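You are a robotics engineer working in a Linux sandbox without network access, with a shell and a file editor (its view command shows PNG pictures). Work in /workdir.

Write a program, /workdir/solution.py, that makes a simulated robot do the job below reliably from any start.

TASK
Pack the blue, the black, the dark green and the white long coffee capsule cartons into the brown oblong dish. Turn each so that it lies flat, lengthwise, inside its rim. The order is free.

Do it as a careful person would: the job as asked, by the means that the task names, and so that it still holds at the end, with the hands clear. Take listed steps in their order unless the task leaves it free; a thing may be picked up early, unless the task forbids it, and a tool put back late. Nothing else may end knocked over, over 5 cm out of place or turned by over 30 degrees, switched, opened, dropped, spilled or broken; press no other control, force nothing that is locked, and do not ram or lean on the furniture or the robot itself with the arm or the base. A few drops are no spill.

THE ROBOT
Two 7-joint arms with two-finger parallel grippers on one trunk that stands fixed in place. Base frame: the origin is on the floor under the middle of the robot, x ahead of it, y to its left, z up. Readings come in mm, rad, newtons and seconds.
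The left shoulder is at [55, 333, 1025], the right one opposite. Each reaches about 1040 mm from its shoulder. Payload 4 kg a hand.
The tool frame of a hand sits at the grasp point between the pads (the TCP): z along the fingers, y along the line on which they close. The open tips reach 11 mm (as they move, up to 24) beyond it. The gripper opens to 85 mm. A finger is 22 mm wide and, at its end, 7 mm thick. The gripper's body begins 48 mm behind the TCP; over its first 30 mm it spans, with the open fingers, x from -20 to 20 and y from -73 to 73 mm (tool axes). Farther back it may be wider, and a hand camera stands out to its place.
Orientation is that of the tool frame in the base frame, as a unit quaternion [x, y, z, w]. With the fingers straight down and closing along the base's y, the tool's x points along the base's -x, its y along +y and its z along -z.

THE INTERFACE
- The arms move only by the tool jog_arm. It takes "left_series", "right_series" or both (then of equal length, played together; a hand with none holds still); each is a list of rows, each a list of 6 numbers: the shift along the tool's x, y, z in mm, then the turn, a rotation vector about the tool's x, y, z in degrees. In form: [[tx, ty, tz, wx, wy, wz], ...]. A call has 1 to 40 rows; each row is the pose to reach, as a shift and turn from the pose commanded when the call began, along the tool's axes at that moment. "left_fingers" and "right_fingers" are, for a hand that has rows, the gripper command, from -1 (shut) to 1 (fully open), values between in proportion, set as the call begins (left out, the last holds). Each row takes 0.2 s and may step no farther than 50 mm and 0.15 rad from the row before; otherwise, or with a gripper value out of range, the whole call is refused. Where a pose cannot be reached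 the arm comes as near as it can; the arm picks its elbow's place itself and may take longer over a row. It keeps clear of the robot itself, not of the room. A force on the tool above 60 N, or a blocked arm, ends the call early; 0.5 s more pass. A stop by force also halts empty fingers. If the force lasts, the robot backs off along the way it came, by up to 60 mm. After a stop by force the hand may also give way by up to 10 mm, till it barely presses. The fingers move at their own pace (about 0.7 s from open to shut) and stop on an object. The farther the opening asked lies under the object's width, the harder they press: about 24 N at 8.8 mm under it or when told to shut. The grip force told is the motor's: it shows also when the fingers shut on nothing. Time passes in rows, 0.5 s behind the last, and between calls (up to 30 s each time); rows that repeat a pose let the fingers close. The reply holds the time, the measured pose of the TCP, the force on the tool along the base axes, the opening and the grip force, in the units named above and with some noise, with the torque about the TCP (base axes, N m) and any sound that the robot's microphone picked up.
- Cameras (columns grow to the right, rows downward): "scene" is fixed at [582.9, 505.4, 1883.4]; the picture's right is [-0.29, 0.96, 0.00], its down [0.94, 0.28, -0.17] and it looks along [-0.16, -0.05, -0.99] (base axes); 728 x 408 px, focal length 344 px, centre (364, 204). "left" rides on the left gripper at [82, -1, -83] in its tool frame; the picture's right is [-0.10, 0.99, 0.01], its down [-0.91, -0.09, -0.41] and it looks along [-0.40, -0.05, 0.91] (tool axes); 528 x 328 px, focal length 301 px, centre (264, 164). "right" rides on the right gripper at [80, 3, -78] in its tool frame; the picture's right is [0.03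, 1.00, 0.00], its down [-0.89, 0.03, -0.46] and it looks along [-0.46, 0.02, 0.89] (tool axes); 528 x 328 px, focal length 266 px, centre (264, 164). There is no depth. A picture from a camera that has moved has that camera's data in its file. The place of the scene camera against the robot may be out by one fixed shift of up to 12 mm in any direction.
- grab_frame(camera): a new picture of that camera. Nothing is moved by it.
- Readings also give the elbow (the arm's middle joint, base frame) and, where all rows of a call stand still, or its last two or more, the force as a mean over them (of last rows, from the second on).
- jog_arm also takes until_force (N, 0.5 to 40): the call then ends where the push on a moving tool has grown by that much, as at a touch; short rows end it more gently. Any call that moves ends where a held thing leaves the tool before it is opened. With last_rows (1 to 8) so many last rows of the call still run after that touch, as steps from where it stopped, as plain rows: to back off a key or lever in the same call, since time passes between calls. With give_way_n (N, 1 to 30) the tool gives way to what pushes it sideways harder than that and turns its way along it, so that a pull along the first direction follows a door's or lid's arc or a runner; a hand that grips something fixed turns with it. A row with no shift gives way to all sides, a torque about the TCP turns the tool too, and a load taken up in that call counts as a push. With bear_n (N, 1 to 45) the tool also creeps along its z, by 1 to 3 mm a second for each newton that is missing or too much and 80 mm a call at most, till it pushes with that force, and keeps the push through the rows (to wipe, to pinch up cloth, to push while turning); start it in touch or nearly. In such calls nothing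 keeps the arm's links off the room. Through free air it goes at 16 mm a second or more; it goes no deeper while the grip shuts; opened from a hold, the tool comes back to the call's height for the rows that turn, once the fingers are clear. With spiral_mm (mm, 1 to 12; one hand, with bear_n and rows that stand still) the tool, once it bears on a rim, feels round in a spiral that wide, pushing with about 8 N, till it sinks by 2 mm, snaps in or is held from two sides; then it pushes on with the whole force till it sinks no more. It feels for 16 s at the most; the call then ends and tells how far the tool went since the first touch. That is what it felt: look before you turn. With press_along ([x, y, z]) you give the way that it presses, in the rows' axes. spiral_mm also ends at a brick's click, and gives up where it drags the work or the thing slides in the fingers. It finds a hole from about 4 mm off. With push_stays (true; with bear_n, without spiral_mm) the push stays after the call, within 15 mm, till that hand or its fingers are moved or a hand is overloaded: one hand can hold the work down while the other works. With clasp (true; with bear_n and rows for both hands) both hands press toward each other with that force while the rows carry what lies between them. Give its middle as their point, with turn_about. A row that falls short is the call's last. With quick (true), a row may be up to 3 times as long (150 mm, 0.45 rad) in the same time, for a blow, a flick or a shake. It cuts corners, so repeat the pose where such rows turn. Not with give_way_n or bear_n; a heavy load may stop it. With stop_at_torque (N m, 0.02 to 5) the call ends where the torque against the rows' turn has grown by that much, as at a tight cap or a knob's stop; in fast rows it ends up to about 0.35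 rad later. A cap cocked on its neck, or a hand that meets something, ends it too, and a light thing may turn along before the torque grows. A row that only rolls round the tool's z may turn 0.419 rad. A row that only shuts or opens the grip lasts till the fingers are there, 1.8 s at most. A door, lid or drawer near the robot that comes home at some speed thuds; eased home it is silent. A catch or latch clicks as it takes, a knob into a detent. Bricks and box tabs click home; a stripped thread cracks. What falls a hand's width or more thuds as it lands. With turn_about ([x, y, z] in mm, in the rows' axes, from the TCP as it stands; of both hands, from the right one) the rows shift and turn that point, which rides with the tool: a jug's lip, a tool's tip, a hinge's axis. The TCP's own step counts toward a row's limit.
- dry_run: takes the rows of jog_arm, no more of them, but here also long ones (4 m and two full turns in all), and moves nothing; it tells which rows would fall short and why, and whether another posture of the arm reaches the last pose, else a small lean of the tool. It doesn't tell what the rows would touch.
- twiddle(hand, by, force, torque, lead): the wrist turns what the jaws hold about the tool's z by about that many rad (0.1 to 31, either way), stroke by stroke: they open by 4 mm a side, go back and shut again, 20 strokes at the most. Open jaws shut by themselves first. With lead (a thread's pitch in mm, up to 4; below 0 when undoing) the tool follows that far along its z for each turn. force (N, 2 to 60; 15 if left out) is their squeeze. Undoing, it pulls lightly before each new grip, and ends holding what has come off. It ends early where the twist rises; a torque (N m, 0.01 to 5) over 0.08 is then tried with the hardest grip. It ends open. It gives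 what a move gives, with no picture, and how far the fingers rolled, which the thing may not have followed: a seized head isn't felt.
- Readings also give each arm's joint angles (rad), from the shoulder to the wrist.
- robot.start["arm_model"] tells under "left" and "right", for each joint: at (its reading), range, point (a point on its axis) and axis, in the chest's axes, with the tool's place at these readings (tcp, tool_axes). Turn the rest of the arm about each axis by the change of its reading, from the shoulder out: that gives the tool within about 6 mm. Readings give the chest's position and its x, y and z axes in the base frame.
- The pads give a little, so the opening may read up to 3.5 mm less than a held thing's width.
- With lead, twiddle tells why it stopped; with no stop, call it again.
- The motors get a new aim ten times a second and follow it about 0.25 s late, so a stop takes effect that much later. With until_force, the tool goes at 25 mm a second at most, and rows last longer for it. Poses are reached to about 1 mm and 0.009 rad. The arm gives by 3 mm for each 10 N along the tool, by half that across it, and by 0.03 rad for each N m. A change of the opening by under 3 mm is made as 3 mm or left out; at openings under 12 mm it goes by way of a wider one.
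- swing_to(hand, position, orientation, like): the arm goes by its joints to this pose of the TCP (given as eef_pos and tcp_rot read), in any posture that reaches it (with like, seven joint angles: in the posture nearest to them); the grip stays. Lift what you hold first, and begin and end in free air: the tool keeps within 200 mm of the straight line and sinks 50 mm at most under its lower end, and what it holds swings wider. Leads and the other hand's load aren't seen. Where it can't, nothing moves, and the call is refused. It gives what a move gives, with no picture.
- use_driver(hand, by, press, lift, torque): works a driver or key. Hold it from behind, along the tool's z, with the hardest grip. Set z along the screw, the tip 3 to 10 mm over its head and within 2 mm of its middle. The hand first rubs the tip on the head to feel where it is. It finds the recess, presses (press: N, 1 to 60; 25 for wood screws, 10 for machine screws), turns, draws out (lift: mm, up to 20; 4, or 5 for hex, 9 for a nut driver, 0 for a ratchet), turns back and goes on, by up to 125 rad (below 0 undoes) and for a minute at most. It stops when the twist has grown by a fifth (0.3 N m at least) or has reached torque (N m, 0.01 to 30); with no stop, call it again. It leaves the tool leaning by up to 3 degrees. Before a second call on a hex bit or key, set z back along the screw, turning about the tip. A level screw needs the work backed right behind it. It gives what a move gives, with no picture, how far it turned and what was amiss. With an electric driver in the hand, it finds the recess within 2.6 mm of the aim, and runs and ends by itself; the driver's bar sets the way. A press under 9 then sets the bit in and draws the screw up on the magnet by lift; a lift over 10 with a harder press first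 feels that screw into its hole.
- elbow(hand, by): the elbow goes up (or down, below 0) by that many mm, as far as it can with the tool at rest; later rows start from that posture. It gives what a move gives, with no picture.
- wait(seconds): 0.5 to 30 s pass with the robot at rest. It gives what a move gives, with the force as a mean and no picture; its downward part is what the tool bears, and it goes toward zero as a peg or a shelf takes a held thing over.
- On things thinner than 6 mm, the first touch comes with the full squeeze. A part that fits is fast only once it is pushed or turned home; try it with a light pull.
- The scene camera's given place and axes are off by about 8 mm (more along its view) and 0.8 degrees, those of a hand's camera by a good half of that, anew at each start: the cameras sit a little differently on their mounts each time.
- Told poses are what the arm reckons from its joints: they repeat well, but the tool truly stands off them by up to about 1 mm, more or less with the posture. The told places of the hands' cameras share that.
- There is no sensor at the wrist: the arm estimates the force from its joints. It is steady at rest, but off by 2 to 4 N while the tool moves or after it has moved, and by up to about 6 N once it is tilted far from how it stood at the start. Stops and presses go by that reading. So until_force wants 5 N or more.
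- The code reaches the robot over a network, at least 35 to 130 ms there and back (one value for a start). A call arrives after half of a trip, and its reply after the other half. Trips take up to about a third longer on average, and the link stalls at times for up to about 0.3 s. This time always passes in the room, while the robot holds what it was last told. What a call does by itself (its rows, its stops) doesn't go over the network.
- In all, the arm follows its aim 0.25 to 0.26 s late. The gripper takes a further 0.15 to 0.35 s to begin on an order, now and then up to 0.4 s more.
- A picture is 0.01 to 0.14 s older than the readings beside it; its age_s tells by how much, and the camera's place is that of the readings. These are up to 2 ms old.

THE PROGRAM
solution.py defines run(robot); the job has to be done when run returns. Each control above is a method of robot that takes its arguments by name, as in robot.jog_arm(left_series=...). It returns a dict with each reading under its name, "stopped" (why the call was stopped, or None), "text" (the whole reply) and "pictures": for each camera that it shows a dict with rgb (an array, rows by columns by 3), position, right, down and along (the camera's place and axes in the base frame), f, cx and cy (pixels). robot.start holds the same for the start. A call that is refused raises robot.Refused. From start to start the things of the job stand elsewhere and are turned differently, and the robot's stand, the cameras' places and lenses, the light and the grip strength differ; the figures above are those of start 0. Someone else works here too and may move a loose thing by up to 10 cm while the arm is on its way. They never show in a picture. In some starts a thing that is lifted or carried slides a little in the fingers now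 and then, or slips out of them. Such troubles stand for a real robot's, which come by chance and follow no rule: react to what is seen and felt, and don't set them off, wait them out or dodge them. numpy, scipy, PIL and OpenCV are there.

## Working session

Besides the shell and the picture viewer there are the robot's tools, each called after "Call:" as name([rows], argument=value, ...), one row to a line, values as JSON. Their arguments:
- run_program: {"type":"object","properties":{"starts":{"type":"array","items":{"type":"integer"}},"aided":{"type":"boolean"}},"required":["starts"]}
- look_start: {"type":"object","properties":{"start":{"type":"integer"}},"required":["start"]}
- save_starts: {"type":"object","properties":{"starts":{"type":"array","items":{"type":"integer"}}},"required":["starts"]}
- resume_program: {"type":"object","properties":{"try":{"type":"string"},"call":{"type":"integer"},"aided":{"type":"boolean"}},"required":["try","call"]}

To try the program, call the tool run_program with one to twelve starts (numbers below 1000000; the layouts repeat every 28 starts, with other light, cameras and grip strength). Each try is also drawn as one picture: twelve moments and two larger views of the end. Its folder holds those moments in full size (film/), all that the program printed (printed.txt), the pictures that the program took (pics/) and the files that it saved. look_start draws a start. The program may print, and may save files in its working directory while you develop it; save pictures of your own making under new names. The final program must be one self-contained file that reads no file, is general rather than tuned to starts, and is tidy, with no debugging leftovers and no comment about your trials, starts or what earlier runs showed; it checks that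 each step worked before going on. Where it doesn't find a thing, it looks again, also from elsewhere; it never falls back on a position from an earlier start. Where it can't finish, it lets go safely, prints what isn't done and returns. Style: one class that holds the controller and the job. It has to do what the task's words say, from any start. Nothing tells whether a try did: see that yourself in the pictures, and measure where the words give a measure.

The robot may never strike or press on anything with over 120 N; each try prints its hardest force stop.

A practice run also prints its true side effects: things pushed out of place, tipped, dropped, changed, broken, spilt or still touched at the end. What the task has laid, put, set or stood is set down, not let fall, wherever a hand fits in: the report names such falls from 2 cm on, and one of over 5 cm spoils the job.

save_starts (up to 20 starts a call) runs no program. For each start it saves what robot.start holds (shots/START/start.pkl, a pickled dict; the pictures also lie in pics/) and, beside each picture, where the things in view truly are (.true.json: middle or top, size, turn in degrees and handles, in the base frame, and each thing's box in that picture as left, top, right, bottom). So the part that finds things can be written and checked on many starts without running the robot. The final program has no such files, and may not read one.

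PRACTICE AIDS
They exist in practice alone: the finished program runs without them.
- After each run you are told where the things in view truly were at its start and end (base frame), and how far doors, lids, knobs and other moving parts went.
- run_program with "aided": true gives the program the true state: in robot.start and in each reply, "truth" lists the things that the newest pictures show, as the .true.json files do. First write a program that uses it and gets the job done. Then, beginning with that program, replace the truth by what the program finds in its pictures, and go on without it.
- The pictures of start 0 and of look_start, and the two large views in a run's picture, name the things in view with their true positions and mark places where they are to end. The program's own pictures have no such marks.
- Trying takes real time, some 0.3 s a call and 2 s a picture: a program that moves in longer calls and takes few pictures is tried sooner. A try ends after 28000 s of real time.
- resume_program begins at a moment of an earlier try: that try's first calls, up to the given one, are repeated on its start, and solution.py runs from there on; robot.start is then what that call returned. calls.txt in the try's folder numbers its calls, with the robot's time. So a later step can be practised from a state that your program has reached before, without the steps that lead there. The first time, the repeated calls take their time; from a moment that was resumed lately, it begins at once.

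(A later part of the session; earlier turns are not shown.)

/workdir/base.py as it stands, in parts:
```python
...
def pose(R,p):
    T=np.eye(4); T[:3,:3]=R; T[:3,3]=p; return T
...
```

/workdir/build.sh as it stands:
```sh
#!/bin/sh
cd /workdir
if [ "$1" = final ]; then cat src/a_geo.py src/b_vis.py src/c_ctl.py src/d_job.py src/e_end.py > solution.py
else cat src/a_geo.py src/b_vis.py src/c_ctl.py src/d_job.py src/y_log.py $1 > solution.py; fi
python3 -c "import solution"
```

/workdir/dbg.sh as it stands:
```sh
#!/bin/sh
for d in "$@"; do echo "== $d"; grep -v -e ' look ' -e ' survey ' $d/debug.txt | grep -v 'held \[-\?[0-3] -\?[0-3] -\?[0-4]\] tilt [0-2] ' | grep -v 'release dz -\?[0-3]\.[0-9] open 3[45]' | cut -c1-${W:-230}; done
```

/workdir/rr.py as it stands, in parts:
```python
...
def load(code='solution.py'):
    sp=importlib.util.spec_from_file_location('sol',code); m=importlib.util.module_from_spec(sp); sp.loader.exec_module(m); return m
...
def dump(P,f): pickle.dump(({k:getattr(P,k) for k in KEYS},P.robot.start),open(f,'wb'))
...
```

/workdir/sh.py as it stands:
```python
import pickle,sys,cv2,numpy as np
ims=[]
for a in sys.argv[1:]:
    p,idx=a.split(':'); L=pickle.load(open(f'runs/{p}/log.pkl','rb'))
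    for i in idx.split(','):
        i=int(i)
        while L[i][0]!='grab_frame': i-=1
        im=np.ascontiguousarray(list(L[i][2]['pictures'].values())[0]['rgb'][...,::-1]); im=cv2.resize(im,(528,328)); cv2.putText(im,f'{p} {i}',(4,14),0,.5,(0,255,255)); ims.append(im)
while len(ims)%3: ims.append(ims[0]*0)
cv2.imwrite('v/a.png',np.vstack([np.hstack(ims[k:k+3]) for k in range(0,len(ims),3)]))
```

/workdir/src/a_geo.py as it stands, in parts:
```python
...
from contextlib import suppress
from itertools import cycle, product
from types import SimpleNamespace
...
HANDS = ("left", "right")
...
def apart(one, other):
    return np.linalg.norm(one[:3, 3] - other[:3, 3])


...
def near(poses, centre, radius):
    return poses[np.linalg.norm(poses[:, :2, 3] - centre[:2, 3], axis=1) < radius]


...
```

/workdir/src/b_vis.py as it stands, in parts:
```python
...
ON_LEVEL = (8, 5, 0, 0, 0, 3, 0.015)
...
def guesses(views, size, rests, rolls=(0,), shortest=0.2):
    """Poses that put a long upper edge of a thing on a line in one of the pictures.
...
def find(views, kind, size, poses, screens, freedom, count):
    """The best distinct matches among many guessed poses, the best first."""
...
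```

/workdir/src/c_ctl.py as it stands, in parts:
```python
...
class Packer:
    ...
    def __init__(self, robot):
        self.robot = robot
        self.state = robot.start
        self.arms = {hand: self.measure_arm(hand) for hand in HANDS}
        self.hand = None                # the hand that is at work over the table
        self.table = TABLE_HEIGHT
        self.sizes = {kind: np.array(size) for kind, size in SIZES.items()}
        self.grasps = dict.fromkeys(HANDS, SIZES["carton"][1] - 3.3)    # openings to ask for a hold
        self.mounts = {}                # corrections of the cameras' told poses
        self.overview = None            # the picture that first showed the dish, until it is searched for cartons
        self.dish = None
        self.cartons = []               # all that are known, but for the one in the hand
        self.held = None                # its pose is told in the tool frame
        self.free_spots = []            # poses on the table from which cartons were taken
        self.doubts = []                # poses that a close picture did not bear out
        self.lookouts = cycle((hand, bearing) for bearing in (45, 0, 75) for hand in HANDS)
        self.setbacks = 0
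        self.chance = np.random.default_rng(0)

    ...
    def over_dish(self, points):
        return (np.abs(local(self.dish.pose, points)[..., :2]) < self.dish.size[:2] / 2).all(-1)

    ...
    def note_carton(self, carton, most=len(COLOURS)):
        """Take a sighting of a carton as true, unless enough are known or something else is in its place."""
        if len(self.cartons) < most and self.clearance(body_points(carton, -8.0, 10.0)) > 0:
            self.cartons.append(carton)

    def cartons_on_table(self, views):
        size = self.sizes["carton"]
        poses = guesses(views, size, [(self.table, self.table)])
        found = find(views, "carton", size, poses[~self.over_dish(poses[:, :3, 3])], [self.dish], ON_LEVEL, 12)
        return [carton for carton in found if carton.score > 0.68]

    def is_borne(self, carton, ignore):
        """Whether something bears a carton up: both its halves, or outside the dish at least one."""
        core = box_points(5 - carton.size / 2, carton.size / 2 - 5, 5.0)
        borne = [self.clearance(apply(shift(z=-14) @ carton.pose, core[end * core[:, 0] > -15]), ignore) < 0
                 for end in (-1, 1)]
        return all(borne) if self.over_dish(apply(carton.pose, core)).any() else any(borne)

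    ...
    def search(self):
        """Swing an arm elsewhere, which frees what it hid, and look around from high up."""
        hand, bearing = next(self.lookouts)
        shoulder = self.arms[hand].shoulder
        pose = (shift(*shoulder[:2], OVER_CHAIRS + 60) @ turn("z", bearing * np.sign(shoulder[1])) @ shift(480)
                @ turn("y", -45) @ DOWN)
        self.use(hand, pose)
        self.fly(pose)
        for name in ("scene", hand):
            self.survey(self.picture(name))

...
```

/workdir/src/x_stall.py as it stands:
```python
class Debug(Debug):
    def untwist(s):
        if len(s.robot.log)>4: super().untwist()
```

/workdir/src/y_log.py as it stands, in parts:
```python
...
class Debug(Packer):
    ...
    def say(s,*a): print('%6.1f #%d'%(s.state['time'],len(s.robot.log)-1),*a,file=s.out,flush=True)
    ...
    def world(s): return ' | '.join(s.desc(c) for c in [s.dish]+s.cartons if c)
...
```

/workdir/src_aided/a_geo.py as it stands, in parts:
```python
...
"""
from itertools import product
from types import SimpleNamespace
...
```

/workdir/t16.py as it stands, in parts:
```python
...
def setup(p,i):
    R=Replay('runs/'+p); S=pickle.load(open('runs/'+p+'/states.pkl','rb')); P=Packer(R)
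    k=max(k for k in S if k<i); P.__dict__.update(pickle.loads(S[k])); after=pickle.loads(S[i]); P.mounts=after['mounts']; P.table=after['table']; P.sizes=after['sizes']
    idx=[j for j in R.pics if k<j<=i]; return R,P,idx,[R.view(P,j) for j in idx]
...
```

View /workdir/v/a.png

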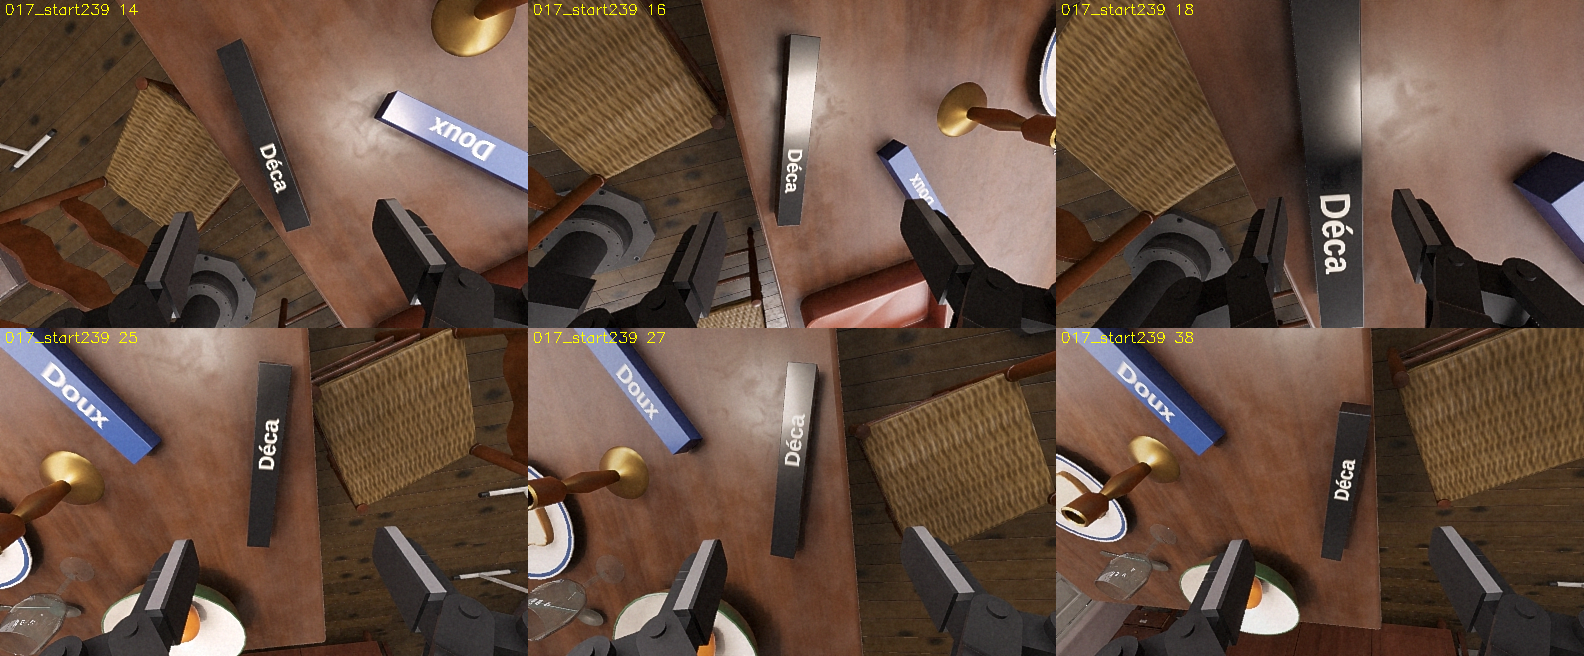

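```bash
cd /workdir && grep -H ' look ' runs/01[0-7]*/debug.txt | grep -E 'dish bro\[[^|]* s0\.(6|7)' | cut -c1-110; cat > t19.py <<'E'
from t16 import *
import re
out=[]
for p in sys.argv[2:]:
    p=p.split('/')[-1]
    ii=[int(re.search(r'#(\d+)',l).group(1)) for l in open('runs/'+p+'/debug.txt') if ' look ' in l]
    for i in ii:
        R,P,idx,views=setup(p,i); size=P.sizes['carton']
        P.dish=pickle.loads(pickle.load(open('runs/'+p+'/states.pkl','rb'))[i])['dish']
        poses = guesses(views, size, [(P.table, P.table)])
        found = find(views, "carton", size, poses[~P.over_dish(poses[:, :3, 3])], [P.dish], ON_LEVEL, 12)
        P.cartons=[]
        for c in found: P.note_carton(c,99)
        tr=[np.array(x['centre']) for j in idx for x in R.L[j][2].get('truth',[]) if 'coffee' in x['name']]
        for c in P.cartons:
            e=min([np.linalg.norm(x-c.pose[:3,3]) for x in tr]+[999])
            out.append((p,i,c.colour,round(float(c.score),2),round(float(c.in_sight),2),round(e),np.round(c.pose[:2,3]).tolist()))
pickle.dump(out,open(sys.argv[1],'wb'))
E
(python3 t19.py v/o1.pkl runs/016_* & python3 t19.py v/o2.pkl runs/017_* ; wait); python3 - <<'E'
import pickle
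o=pickle.load(open('/workdir/v/o1.pkl','rb'))+pickle.load(open('/workdir/v/o2.pkl','rb'))
print('true low'); [print(x) for x in sorted([x for x in o if x[5]<10 and x[4]>.9],key=lambda x:x[3])[:14]]
print('false high'); [print(x) for x in sorted([x for x in o if x[5]>=10],key=lambda x:-x[3])[:14]]
print('false high full'); [print(x) for x in sorted([x for x in o if x[5]>=10 and x[4]>.9],key=lambda x:-x[3])[:10]]
E
```

```text
runs/013_start142/debug.txt: 203.4 #101 look right dish bro[599 -501 784] y-44 s0.77 e[0 1 1] | whi[658 -440 7
runs/013_start144/debug.txt: 354.2 #165 look right dish bro[476 -497 784] y-35 s0.64 e[-2 1 2] | bla[814 -462 
runs/013_start144/debug.txt: 419.9 #196 look right dish bro[476 -497 784] y-35 s0.67 e[-1 2 2] | bla[814 -463 
runs/013_start144/debug.txt: 482.5 #227 look right dish bro[476 -498 784] y-34 s0.63 e[-1 2 2] | bla[814 -463 
runs/013_start144/debug.txt: 575.2 #273 look right dish bro[477 -497 784] y-35 s0.62 e[-2 1 2] | bla[814 -463 
runs/013_start144/debug.txt: 635.2 #304 look right dish bro[476 -498 784] y-35 s0.60 e[-1 2 2] | bla[814 -463 
runs/013_start148/debug.txt: 146.3 #76 look left dish bro[467 479 793] y-130 s0.75 e[-0 -3 -0] | blu[503 450 7
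runs/013_start149/debug.txt:  97.2 #51 look right dish bro[526 -515 779] y-42 s0.72 e[-2 3 -1] | dar[566 -470 
runs/013_start151/debug.txt:  59.1 #29 look left dish bro[503 699 781] y-47 s0.78 e[-3 -0 -0] | dar[489 645 80
runs/013_start153/debug.txt: 208.4 #106 look right dish bro[455 -470 791] y-42 s0.79 e[-3 2 3] | blu[511 -407 
runs/013_start153/debug.txt: 238.6 #117 look right dish bro[455 -469 791] y-42 s0.78 e[-3 2 3] | blu[512 -407 
runs/013_start155/debug.txt:  59.6 #29 look left dish bro[696 641 793] y-138 s0.78 e[0 -0 2] | blu[602 911 783
runs/014_start153/debug.txt:  61.3 #29 look right dish bro[455 -469 791] y-42 s0.77 e[-3 2 3] | blu[487 -595 8
runs/014_start153/debug.txt:  80.9 #40 look right dish bro[454 -469 791] y-42 s0.76 e[-2 2 3] | blu[487 -595 8
runs/014_start168/debug.txt: 101.1 #50 look left dish bro[471 497 786] y-134 s0.69 e[2 -0 -1] | whi[515 455 78
runs/014_start178/debug.txt:  77.1 #40 look left dish bro[551 470 789] y-134 s0.77 e[1 -2 2] | whi[658 432 836
true low
('017_start240', 99, 'white', 0.62, 1.0, 3, [752.0, 136.0])
('016_start215', 11, 'blue', 0.68, 1.0, 2, [235.0, -930.0])
('017_start240', 90, 'blue', 0.7, 1.0, 3, [753.0, 137.0])
('017_start216', 11, 'white', 0.71, 1.0, 2, [963.0, 657.0])
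('016_start213', 11, 'black', 0.72, 1.0, 2, [931.0, 455.0])
('017_start240', 11, 'black', 0.72, 0.91, 3, [714.0, 335.0])
('017_start216', 79, 'black', 0.74, 1.0, 2, [215.0, 1002.0])
('017_start221', 11, 'white', 0.74, 1.0, 6, [356.0, -856.0])
('017_start221', 11, 'white', 0.74, 1.0, 4, [665.0, -111.0])
('016_start200', 11, 'white', 0.75, 1.0, 2, [387.0, -927.0])
('017_start220', 11, 'white', 0.75, 1.0, 3, [413.0, -725.0])
('017_start239', 27, 'black', 0.75, 1.0, 1, [335.0, 903.0])
('017_start239', 40, 'black', 0.75, 1.0, 2, [285.0, 924.0])
('017_start216', 66, 'white', 0.76, 1.0, 3, [963.0, 655.0])
false high
('017_start216', 16, 'dark green', 0.74, 0.66, 11, [445.0, 939.0])
('017_start220', 80, 'white', 0.66, 0.48, 10, [898.0, -75.0])
('017_start220', 104, 'black', 0.65, 0.86, 407, [279.0, -489.0])
('017_start220', 65, 'white', 0.64, 0.45, 12, [897.0, -78.0])
('017_start220', 139, 'black', 0.64, 1.0, 338, [304.0, -463.0])
('017_start239', 123, 'black', 0.63, 1.0, 999, [2039.0, -246.0])
('016_start205', 119, 'blue', 0.62, 0.46, 26, [796.0, -433.0])
('017_start239', 23, 'black', 0.62, 0.82, 718, [1540.0, 5.0])
('016_start207', 49, 'black', 0.61, 0.61, 10, [838.0, 658.0])
('017_start220', 32, 'black', 0.61, 0.89, 270, [281.0, -487.0])
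('017_start220', 95, 'white', 0.61, 0.64, 500, [205.0, -570.0])
('017_start216', 108, 'black', 0.6, 1.0, 999, [2003.0, -46.0])
('017_start219', 15, 'black', 0.6, 0.86, 61, [637.0, 321.0])
('017_start220', 52, 'white', 0.6, 0.59, 491, [204.0, -570.0])
false high full
('017_start220', 139, 'black', 0.64, 1.0, 338, [304.0, -463.0])
('017_start239', 123, 'black', 0.63, 1.0, 999, [2039.0, -246.0])
('017_start216', 108, 'black', 0.6, 1.0, 999, [2003.0, -46.0])
('017_start216', 116, 'black', 0.58, 1.0, 999, [1967.0, -41.0])
('017_start239', 123, 'black', 0.58, 1.0, 999, [2011.0, -225.0])
('016_start201', 107, 'black', 0.57, 1.0, 799, [1666.0, 212.0])
('016_start204', 106, 'black', 0.57, 0.93, 649, [1492.0, 162.0])
('017_start216', 11, 'black', 0.57, 1.0, 999, [-539.0, 4947.0])
('017_start216', 11, 'white', 0.57, 1.0, 999, [-568.0, 4968.0])
('017_start239', 123, 'black', 0.57, 1.0, 671, [1573.0, 119.0])
```

```bash
cd /workdir && grep -l -E 'survey (left|right)' runs/*/debug.txt; python3 - <<'E'
p='src/c_ctl.py'; s=open(p).read()
old=s[s.index('    def cartons_on_table'):s.index('    def is_borne')]
new='''    def is_credible(self, carton):
        """Whether a sighting is clear enough; less will do where a carton is expected or has long been sought."""
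        if carton.in_sight < 0.9 or not carton.colour:
            return carton.score > 0.68
        expected = any(apart(carton.pose, other.pose) < 30 for other in self.cartons)
        return carton.score > (0.6 if expected else np.clip(0.72 - 0.02 * self.searches, 0.56, 0.68))

    def cartons_on_table(self, views):
        size = self.sizes["carton"]
        poses = guesses(views, size, [(self.table, self.table)])
        poses = near(poses[~self.over_dish(poses[:, :3, 3])], self.dish.pose, 900)
        return list(filter(self.is_credible, find(views, "carton", size, poses, [self.dish], ON_LEVEL, 12)))

'''
s=s.replace(old,new)
s=s.replace('''        self.lookouts = cycle((hand, bearing) for bearing in (45, 0, 75) for hand in HANDS)
''','''        self.searches = 0
''')
s=s.replace('''        hand, bearing = next(self.lookouts)
''','''        hand, bearing = HANDS[self.searches % 2], (45, 0, 75)[self.searches // 2 % 3]
        self.searches += 1
''')
open(p,'w').write(s)
p='src/a_geo.py'; s=open(p).read()
s=s.replace('from itertools import cycle, product','from itertools import product')
open(p,'w').write(s)
open('src/x_blind.py','w').write('''class Debug(Debug):
    def cartons_on_table(s,views):
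        r=super().cartons_on_table(views)
        return [c for c in r if c.colour!='black' or (s.searches and views[0].name!='scene')]
    def search(s):
        s.say('SEARCH',s.searches); super().search(); s.say('  ->',s.world())
''')
E
./build.sh src/x_blind.py
```

```text
runs/009_start20/debug.txt
runs/013_start153/debug.txt
```

Call:
run_program(starts=[216,239,240,229,230,231,234,237], aided=true)

```text
start 216: the program ran to its end; ended at 403 s after 205 calls; force stops 0; side effects: none; picture: runs/018_start216/film.png
truly, at the start (base frame, mm): coffee capsule box middle [214.0, 1002.0, 774.0], turned -97.0 degrees; gratin dish top [692.0, 802.0, 762.0], turned -45.0 degrees; coffee capsule box middle [437.0, 945.0, 774.0], turned 126.0 degrees; coffee capsule box middle [792.0, 392.0, 774.0], turned 125.0 degrees; coffee capsule box middle [961.0, 656.0, 774.0], turned -12.0 degrees; gratin dish middle [692.0, 802.0, 784.0], turned -45.0 degrees
truly, at the end (base frame, mm): coffee capsule box middle [655.0, 842.0, 780.0], turned -45.0 degrees; gratin dish top [692.0, 802.0, 762.0], turned -45.0 degrees; coffee capsule box middle [726.0, 768.0, 780.0], turned 135.0 degrees; coffee capsule box middle [753.0, 744.0, 780.0], turned 135.0 degrees; coffee capsule box middle [702.0, 795.0, 780.0], turned -45.0 degrees
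Setback: the blue carton has moved.
Setback: the black carton has moved.
Setback: the fingers missed the black carton.
Setback: a carton is not where it was seen.
Setback: a carton is not where it was seen.
Setback: the black carton slipped from the fingers.
Done: all four cartons lie flat and lengthwise in the dish.

start 239: the program ran to its end; ended at 248 s after 129 calls; force stops 0; side effects: none; picture: runs/018_start239/film.png
truly, at the start (base frame, mm): coffee capsule box middle [335.0, 902.0, 785.0], turned -154.0 degrees; gratin dish top [696.0, 641.0, 773.0], turned -48.0 degrees; coffee capsule box middle [857.0, 367.0, 785.0], turned -140.0 degrees; coffee capsule box middle [602.0, 911.0, 785.0], turned 68.0 degrees; coffee capsule box middle [1021.0, 501.0, 785.0], turned 136.0 degrees
truly, at the end (base frame, mm): coffee capsule box middle [661.0, 680.0, 791.0], turned 132.0 degrees; gratin dish top [696.0, 641.0, 773.0], turned -48.0 degrees; coffee capsule box middle [755.0, 578.0, 791.0], turned -48.0 degrees; coffee capsule box middle [730.0, 605.0, 791.0], turned 132.0 degrees; coffee capsule box middle [705.0, 631.0, 791.0], turned 132.0 degrees
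Setback: the dark green carton has moved.
Done: all four cartons lie flat and lengthwise in the dish.

start 240: the program ran to its end; ended at 303 s after 130 calls; force stops 0; side effects: none; picture: runs/018_start240/film.png
truly, at the start (base frame, mm): coffee capsule box middle [715.0, 335.0, 780.0], turned 121.0 degrees; gratin dish top [458.0, 437.0, 768.0], turned 42.0 degrees; coffee capsule box middle [116.0, 627.0, 780.0], turned 170.0 degrees; coffee capsule box middle [752.0, 138.0, 780.0], turned -132.0 degrees; coffee capsule box middle [262.0, 775.0, 780.0], turned 48.0 degrees; gratin dish middle [458.0, 437.0, 789.0], turned 42.0 degrees
truly, at the end (base frame, mm): coffee capsule box middle [419.0, 399.0, 786.0], turned 43.0 degrees; gratin dish top [458.0, 437.0, 768.0], turned 42.0 degrees; coffee capsule box middle [495.0, 467.0, 786.0], turned 42.0 degrees; coffee capsule box middle [467.0, 443.0, 786.0], turned -137.0 degrees; coffee capsule box middle [521.0, 493.0, 786.0], turned 42.0 degrees; gratin dish middle [458.0, 437.0, 789.0], turned 42.0 degrees
Setback: the dark green carton has moved.
Done: all four cartons lie flat and lengthwise in the dish.

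start 229: the program ran to its end; ended at 492 s after 223 calls; force stops 0; side effects: none; picture: runs/018_start229/film.png
truly, at the start (base frame, mm): coffee capsule box middle [988.0, -210.0, 786.0], turned 44.0 degrees; gratin dish top [850.0, 135.0, 774.0], turned -84.0 degrees; coffee capsule box middle [894.0, 415.0, 786.0], turned 1.0 degrees; coffee capsule box middle [792.0, -273.0, 786.0], turned 26.0 degrees; coffee capsule box middle [791.0, 431.0, 786.0], turned 161.0 degrees
truly, at the end (base frame, mm): coffee capsule box middle [845.0, 187.0, 792.0], turned 95.0 degrees; gratin dish top [850.0, 135.0, 774.0], turned -84.0 degrees; coffee capsule box middle [851.0, 121.0, 792.0], turned -85.0 degrees; coffee capsule box middle [858.0, 85.0, 792.0], turned 96.0 degrees; coffee capsule box middle [861.0, 49.0, 792.0], turned 89.0 degrees
Setback: the white carton has moved.
Setback: the white carton slipped from the fingers.
Setback: the white carton slipped from the fingers.
Setback: the black carton has moved.
Setback: the black carton slipped from the fingers.
Setback: the white carton slipped from the fingers.
Done: all four cartons lie flat and lengthwise in the dish.

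start 230: the program ran to its end; ended at 273 s after 139 calls; force stops 0; side effects: none; picture: runs/018_start230/film.png
truly, at the start (base frame, mm): coffee capsule box middle [186.0, -957.0, 774.0], turned -107.0 degrees; gratin dish top [533.0, -721.0, 762.0], turned -140.0 degrees; coffee capsule box middle [738.0, -574.0, 774.0], turned -127.0 degrees; coffee capsule box middle [635.0, -392.0, 774.0], turned -79.0 degrees; coffee capsule box middle [175.0, -556.0, 774.0], turned -57.0 degrees; water carafe middle [109.0, -1207.0, 851.0], turned 23.0 degrees
truly, at the end (base frame, mm): coffee capsule box middle [488.0, -761.0, 780.0], turned 40.0 degrees; gratin dish top [533.0, -721.0, 762.0], turned -140.0 degrees; coffee capsule box middle [540.0, -716.0, 780.0], turned -140.0 degrees; coffee capsule box middle [596.0, -670.0, 780.0], turned -140.0 degrees; coffee capsule box middle [567.0, -693.0, 780.0], turned 40.0 degrees
Setback: the fingers met something on their way down.
Setback: a carton is not to be seen.
Done: all four cartons lie flat and lengthwise in the dish.

start 231: the program ran to its end; ended at 257 s after 121 calls; force stops 0; side effects: none; picture: runs/018_start231/film.png
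truly, at the start (base frame, mm): coffee capsule box middle [227.0, 721.0, 785.0], turned -99.0 degrees; gratin dish top [492.0, 432.0, 773.0], turned 133.0 degrees; coffee capsule box middle [725.0, 326.0, 785.0], turned 95.0 degrees; coffee capsule box middle [800.0, 105.0, 785.0], turned -58.0 degrees; coffee capsule box middle [177.0, 590.0, 785.0], turned -137.0 degrees; candlestick middle [324.0, 848.0, 837.0], turned 149.0 degrees; clementine middle [139.0, 1005.0, 805.0], turned 114.0 degrees; fruit bowl middle [142.0, 1007.0, 803.0], turned 114.0 degrees; wine glass middle [333.0, 1055.0, 834.0], turned -179.0 degrees
truly, at the end (base frame, mm): coffee capsule box middle [499.0, 424.0, 791.0], turned 134.0 degrees; gratin dish top [492.0, 432.0, 773.0], turned 133.0 degrees; coffee capsule box middle [526.0, 398.0, 791.0], turned 134.0 degrees; coffee capsule box middle [455.0, 472.0, 791.0], turned -47.0 degrees; coffee capsule box middle [551.0, 372.0, 791.0], turned 134.0 degrees; gratin dish middle [492.0, 432.0, 794.0], turned 133.0 degrees
Setback: the white carton has moved.
Done: all four cartons lie flat and lengthwise in the dish.

start 234: the program ran to its end; ended at 291 s after 140 calls; force stops 0; side effects: none; picture: runs/018_start234/film.png
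truly, at the start (base frame, mm): coffee capsule box middle [819.0, 315.0, 782.0], turned -144.0 degrees; gratin dish top [549.0, 471.0, 770.0], turned 136.0 degrees; coffee capsule box middle [866.0, 98.0, 782.0], turned -151.0 degrees; coffee capsule box middle [372.0, 571.0, 782.0], turned -43.0 degrees; coffee capsule box middle [144.0, 682.0, 782.0], turned 18.0 degrees; gratin dish middle [549.0, 471.0, 791.0], turned 136.0 degrees
truly, at the end (base frame, mm): coffee capsule box middle [539.0, 480.0, 788.0], turned 136.0 degrees; gratin dish top [549.0, 471.0, 770.0], turned 136.0 degrees; coffee capsule box middle [583.0, 437.0, 788.0], turned -44.0 degrees; coffee capsule box middle [500.0, 536.0, 788.0], turned -46.0 degrees; coffee capsule box middle [610.0, 414.0, 788.0], turned -44.0 degrees; gratin dish middle [549.0, 471.0, 791.0], turned 136.0 degrees
Setback: the black carton has moved.
Setback: a carton is not to be seen.
Done: all four cartons lie flat and lengthwise in the dish.

start 237: the program ran to its end; ended at 250 s after 129 calls; force stops 0; side effects: none; picture: runs/018_start237/film.png
truly, at the start (base frame, mm): coffee capsule box middle [567.0, -220.0, 784.0], turned 104.0 degrees; gratin dish top [454.0, -466.0, 772.0], turned 47.0 degrees; coffee capsule box middle [379.0, -738.0, 784.0], turned 41.0 degrees; coffee capsule box middle [31.0, -709.0, 784.0], turned -52.0 degrees; coffee capsule box middle [719.0, -341.0, 784.0], turned 90.0 degrees; gratin dish middle [454.0, -466.0, 793.0], turned 47.0 degrees
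truly, at the end (base frame, mm): coffee capsule box middle [416.0, -510.0, 790.0], turned 48.0 degrees; gratin dish top [454.0, -466.0, 772.0], turned 47.0 degrees; coffee capsule box middle [461.0, -461.0, 790.0], turned 48.0 degrees; coffee capsule box middle [510.0, -408.0, 790.0], turned 48.0 degrees; coffee capsule box middle [486.0, -434.0, 790.0], turned 48.0 degrees; gratin dish middle [454.0, -466.0, 793.0], turned 47.0 degrees
Setback: a carton is not to be seen.
Done: all four cartons lie flat and lengthwise in the dish.
```

```bash
cd /workdir && W=240 ./dbg.sh runs/018_start2{16,29} | grep -v '  -> bro'; grep ' look ' runs/018_start229/debug.txt | grep dish | cut -c1-330 | grep -oE '^ *[0-9.]+ #[0-9]+|whi[^|]*P'
```

```text
== runs/018_start216
  33.0 #15 carry left blu[794 392 772] y-145 s0.98 e[1 -1 2] cost 1.2 [0 0 18] [0 18] open 54 
  35.8 #17   UNCONFIRMED blu[794 392 772] y-145 s0.98 e[-26 48 2]
  36.9 #18 SETBACK the blue carton has moved /  []
  43.9 #22   strayed bro[695 804 782] y-135 s0.90 e[3 -0 2] -> 
  54.2 #27   strayed blu[794 392 772] y-145 s0.98 e[-41 73 2] -> 
  54.2 #27 carry left blu[870 355 772] y-144 s0.95 e[1 -1 2] cost 1.8 [26 0 21] [0 18] open 54 
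  72.1 #37   held [1 -0 -3] tilt 3 grip [26 -0 21]
  84.8 #44   strayed bro[696 802 782] y-135 s0.88 e[3 -2 2] -> 
  95.9 #49 carry left dar[439 945 772] y36 s0.94 e[-2 1 2] cost 1.3 [0 0 18] [0 -18] open 54 
 122.9 #64   strayed bro[695 803 782] y-135 s0.88 e[3 -1 2] -> bla[693 800 815] y-135 s0.76 e[-1 -0 -35]
 129.8 #68   strayed bla[693 800 815] y-135 s0.76 e[-1 -0 -35] -> bla[694 801 816] y45 s0.75 e[-1 -1 -36]
 129.8 #68 carry left bla[694 799 815] y-135 s0.74 e[-1 -1 -35] cost 11.2 [26 0 19] [0 10] open 54 ASIDE
 138.4 #72   UNCONFIRMED bla[694 799 815] y-135 s0.74 e[-1 -1 -35]
 140.2 #73 SETBACK the black carton has moved /  []
 145.7 #77   strayed dar[698 801 778] y45 s0.92 e[-3 2 2]P -> dar[697 801 778] y-135 s0.72 e[2 -2 2]P
 145.7 #77   strayed bla[694 799 815] y-135 s0.74 e[-1 -1 -35] -> 
 154.9 #81   strayed bla[693 800 815] y-134 s0.76 e[-1 -0 -35] -> bla[694 800 816] y45 t3 s0.72 e[1 -2 -36]
 154.9 #81 carry left bla[693 799 815] y-134 s0.77 e[-1 -1 -35] cost 11.2 [26 0 19] [0 10] open 54 ASIDE
 168.1 #88 SETBACK the fingers missed the black carton /  []
 173.5 #92   strayed dar[697 801 778] y45 s0.72 e[-2 2 2]P -> dar[697 801 778] y-135 s0.73 e[2 -2 2]P
 173.5 #92   strayed bla[693 799 815] y-134 s0.77 e[-1 -1 -35] -> bla[724 778 813] y-135 t3 s0.71 e[3 21 -34]
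 184.2 #96   strayed bla[692 800 815] y-135 s0.75 e[-1 0 -35] -> 
 184.2 #96 SETBACK a carton is not where it was seen /  []
 192.0 #100   strayed bro[695 804 782] y-135 s0.89 e[4 -1 2] -> 
 192.0 #101 push [-103 -17]
 213.9 #110   strayed bro[695 803 782] y-135 s0.88 e[3 -2 2] -> bla[722 771 822] y45 s0.78 e[-1 -6 -42]
 222.1 #114   strayed bla[722 771 822] y45 s0.78 e[-1 -6 -42] -> 
 222.1 #114 SETBACK a carton is not where it was seen /  []
 228.2 #118   strayed bro[696 804 782] y-135 s0.89 e[4 -1 2] -> 
 238.7 #123 DRAG whi[965 656 772] y78 s0.88 e[-1 3 2] [-52 -30 0] cost 18.7
 256.6 #132 DRAG whi[914 628 772] y-106 s0.89 e[1 -2 2] [-60 0 0] cost 10.0
 274.9 #141 carry left whi[867 631 772] y72 s0.92 e[-1 1 2] cost 5.0 [-26 4 26] [-7 -34] open 58 
 288.7 #149   held [-2 2 1] tilt 7 grip [-27 -0 26]
 300.1 #156   strayed bro[695 804 782] y-135 s0.88 e[3 -1 2] -> 
 300.1 #156 SEARCH 0
 306.1 #159 push [-103 -32]
 335.9 #173   strayed bla~[220 1003 772] y-7 s0.83 e[-6 -2 2] -> bla[215 1003 772] y-7 s0.74 e[-1 -1 2]
 335.9 #173 carry left bla[215 1003 772] y-7 s0.74 e[-1 -1 2] cost 1.4 [26 0 20] [0 10] open 53 
 349.0 #180 SETBACK the black carton slipped from the fingers / stopped in row 5 (left hand): the held thing left the tool; the comman []
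 362.3 #188   strayed bla~[209 987 772] y-6 s0.00 e[11 -3 2] -> bla[220 984 772] y-13 s0.75 e[0 -1 2] | bla[220 985 772] y-13 s0.73 e[0 -2 2] | bla[220 985 772] y-13 s0.73 e[0 -2 2]
 362.3 #188 carry left bla[220 984 772] y-13 s0.75 e[0 -1 2] cost 1.5 [-26 0 20] [0 -10] open 54 
 403.4 #205 END bro[695 803 782] y-135 s0.87 e[3 -1 2] | bla[658 843 778] y45 s0.86 e[-3 1 2]P | blu[755 744 778] y-135 s0.85 e[2 -1 2]P | whi[704 795 778] y-135 s0.85 e[2 -1 2]P | dar[728 769 778] y-135 s0.85 e[2 -1 2]P cpu 88
== runs/018_start229
   5.0 #3 UNTWIST left 2.243 1.768 -140
  19.0 #7 REARRANGE [2.96, -0.841, 1.997, 0.846, 0.922, 1.358, 0.698] [('jog_arm', [1.414, -0.307, 1.504, 1.566, 0.302, 1.588, 0.717]), ('elbow', [1.431, -0.134, 1.752, 1.566, 0.127, 1.546, 0.944]), ('swing_to', [-0.003, 0.047, 0.473, 1.552
  50.9 #21 carry left whi[792 430 785] y-109 s1.00 e[-0 -1 1] cost 2.2 [0 0 23] [0 26] open 54 
  55.8 #23   UNCONFIRMED whi[792 430 785] y-109 s1.00 e[-57 -8 1]
  56.9 #24 SETBACK the white carton has moved /  []
  63.4 #28   strayed bro[852 133 794] y-174 s0.91 e[2 -3 1] -> 
  73.2 #33   strayed whi[792 430 785] y-109 s1.00 e[-66 -9 1] -> 
  73.2 #33 carry left whi[805 495 785] y71 s0.99 e[1 1 1] cost 2.3 [0 0 23] [0 -26] open 54 
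  92.6 #42 SETBACK the white carton slipped from the fingers / stopped in row 5 (left hand): the held thing left the tool; the comman []
  99.7 #46   strayed bro[851 132 794] y-174 s0.93 e[1 -3 1] -> 
 111.6 #51 carry left whi[796 499 785] y-109 s0.98 e[-0 -0 1] cost 2.4 [52 0 21] [0 18] open 54 
 123.9 #58 SETBACK the white carton slipped from the fingers / stopped in row 5 (left hand): the held thing left the tool; the comman []
 130.9 #62   strayed bro[851 133 794] y-174 s0.93 e[1 -2 1] -> 
 145.3 #67 carry left whi[763 497 785] y-105 s1.01 e[-1 -1 1] cost 2.5 [0 0 17] [0 26] open 54 
 160.8 #75   held [-1 -0 2] tilt 90 grip [-0 0 18]
 185.7 #86 carry left blu[793 -275 785] y116 s0.98 e[2 -0 1] cost 5.5 [78 1 17] [-4 34] open 56 
 215.7 #101 push [-104 -14]
 241.6 #114 DRAG dar[894 415 785] y91 s0.97 e[-0 -0 1] [-60 0 0] cost 10.1
 259.6 #122 carry left dar[839 414 785] y95 s0.93 e[0 1 1] cost 7.9 [0 6 22] [-15 -26] open 53 
 277.3 #130   held [-0 -0 1] tilt 10 grip [-0 -1 26]
 292.1 #137 push [-104 -28]
 333.1 #156 DRAG whi[989 -209 785] y-46 s0.83 e[0 -1 1] [-60 0 0] cost 12.9
 355.0 #164   strayed whi~[929 -209 785] y-46 s0.83 e[4 4 1] -> bla[934 -208 785] y-46 s0.82 e[1 -1 1] | bla[934 -208 785] y-46 s0.82 e[1 -1 1]
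 355.0 #164 carry right bla[934 -208 785] y-46 s0.82 e[1 -1 1] cost 8.0 [-104 -4 26] [7 -34] open 57 
 360.8 #166   UNCONFIRMED bla[934 -208 785] y-46 s0.82 e[1 -1 1]
 361.9 #167 SETBACK the black carton has moved /  []
 379.9 #175 carry right bla[935 -209 785] y-46 s0.86 e[-1 -1 1] cost 7.9 [-104 -4 26] [7 -34] open 57 
 400.0 #184 SETBACK the black carton slipped from the fingers / stopped in row 4 (right hand): the held thing left the tool; the comma []
 417.1 #192 carry right whi[933 -213 785] y133 s0.85 e[-1 1 1] cost 8.3 [104 4 26] [-7 34] open 57 
 429.3 #199 SETBACK the white carton slipped from the fingers / stopped in row 6 (right hand): the held thing left the tool; the comma ['heard: thud']
 435.2 #203   strayed whi~[911 -192 785] y137 s0.00 e[-28 -2 1] -> bla[931 -210 785] y-52 s0.79 e[1 1 1] | bla[923 -200 795] y128 t3 s0.72 e[-14 -1 -9]
 445.6 #207 carry right bla[932 -209 785] y-52 s0.86 e[0 -0 1] cost 9.7 [-104 -5 25] [11 -34] open 52 
 467.8 #215   held [-1 -3 1] tilt 9 grip [-105 0 27]
 471.8 #216 release dz 1.6 open 36.1 F 17 
 482.5 #222   strayed bla[846 189 791] y6 s0.00 e[-1 -2 1]P -> bla[840 188 791] y5 s0.77 e[5 -1 1]P | bla[842 188 791] y5 s0.75 e[3 -1 1]P
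 491.7 #223 END bro[851 134 794] y-174 s0.91 e[1 -1 1] | blu[858 86 791] y-175 s0.91 e[0 1 1]P | whi[862 49 791] y-175 s0.87 e[1 -0 1]P | dar[851 122 791] y-175 s0.86 e[0 1 1]P | bla[845 188 791] y5 s0.80 e[-0 -1 1]P cpu 83
  36.7 #17
  63.4 #28
  99.7 #46
 130.9 #62
 175.2 #82
whi[859 70 791] y-174 s0.91 e[1 -1 1]P
 215.7 #101
whi[859 70 791] y-174 s0.92 e[1 -1 1]P
 232.4 #110
whi[862 48 791] y-174 s0.93 e[1 -1 1]P
 292.1 #137
whi[862 48 791] y-174 s0.89 e[1 -1 1]P
 308.4 #146
whi[862 49 791] y-174 s0.88 e[0 -0 1]P
 368.1 #171
whi[861 50 791] y-174 s0.90 e[0 1 1]P
 407.2 #188
whi[861 51 791] y-174 s0.86 e[-0 2 1]P
 435.2 #203
whi[862 50 791] y-174 s0.89 e[1 1 1]P
 482.5 #222
whi[862 49 791] y-175 s0.87 e[1 -0 1]P
```

View /workdir/runs/018_start229/film.png

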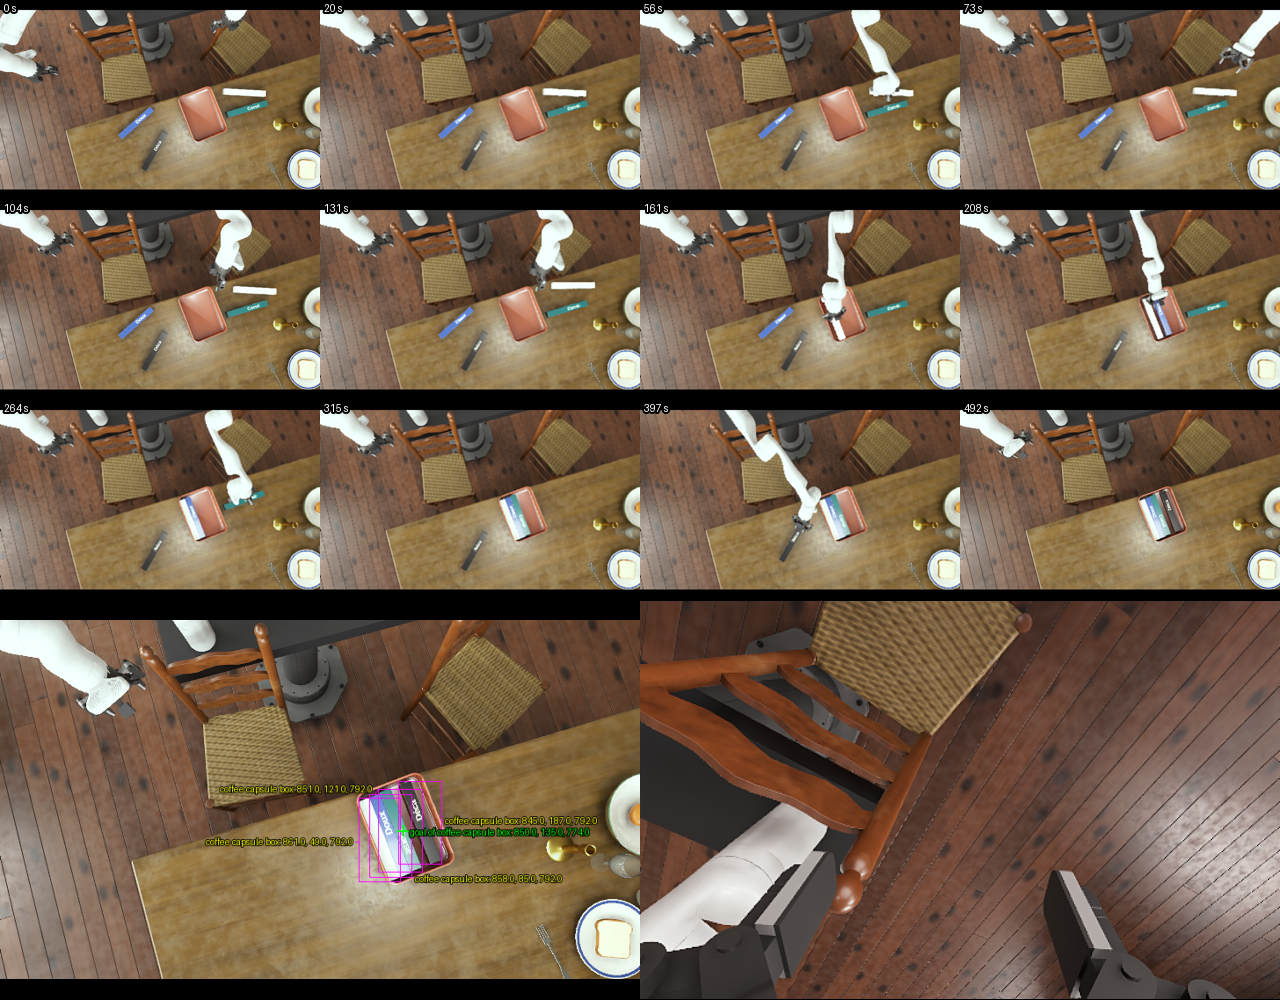

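```bash
cd /workdir && grep -H -E 'held .* tilt (8[0-9]|9[0-9]|1[0-9][0-9])' runs/0{09,10,11,12,13,14,15,16,17,18}*/debug.txt | cut -c1-120; ls -d runs/0{09,10,11,12,13,14,15,16,17,18}* | wc -l; python3 sh.py 018_start229:31,49,65,67,69,71 ; cp v/a.png v/b.png; python3 sh.py 018_start216:62,64,66,68,108,110
```

```text
runs/010_start122/debug.txt:  86.0 #38   held [-1 0 2] tilt 90 grip [-1 0 21]
runs/012_start139/debug.txt:  80.8 #38   held [1 -0 -4] tilt 90 grip [0 -0 20]
runs/013_start141/debug.txt:  98.7 #41   held [1 -1 1] tilt 90 grip [0 -0 20]
runs/013_start144/debug.txt: 720.0 #346   held [1 0 -2] tilt 90 grip [0 0 20]
runs/013_start144/debug.txt: 851.9 #416   held [-0 -0 -5] tilt 90 grip [-0 -0 20]
runs/013_start157/debug.txt: 216.4 #99   held [2 0 2] tilt 88 grip [0 0 21]
runs/014_start174/debug.txt: 112.8 #60   held [1 0 2] tilt 90 grip [0 0 20]
runs/014_start183/debug.txt: 140.4 #75   held [-0 0 1] tilt 90 grip [-1 0 18]
runs/014_start184/debug.txt:  97.6 #43   held [-1 2 1] tilt 91 grip [0 0 20]
runs/016_start205/debug.txt: 288.5 #148   held [-0 -1 -2] tilt 92 grip [26 0 20]
runs/018_start229/debug.txt: 160.8 #75   held [-1 -0 2] tilt 90 grip [-0 0 18]
87
```

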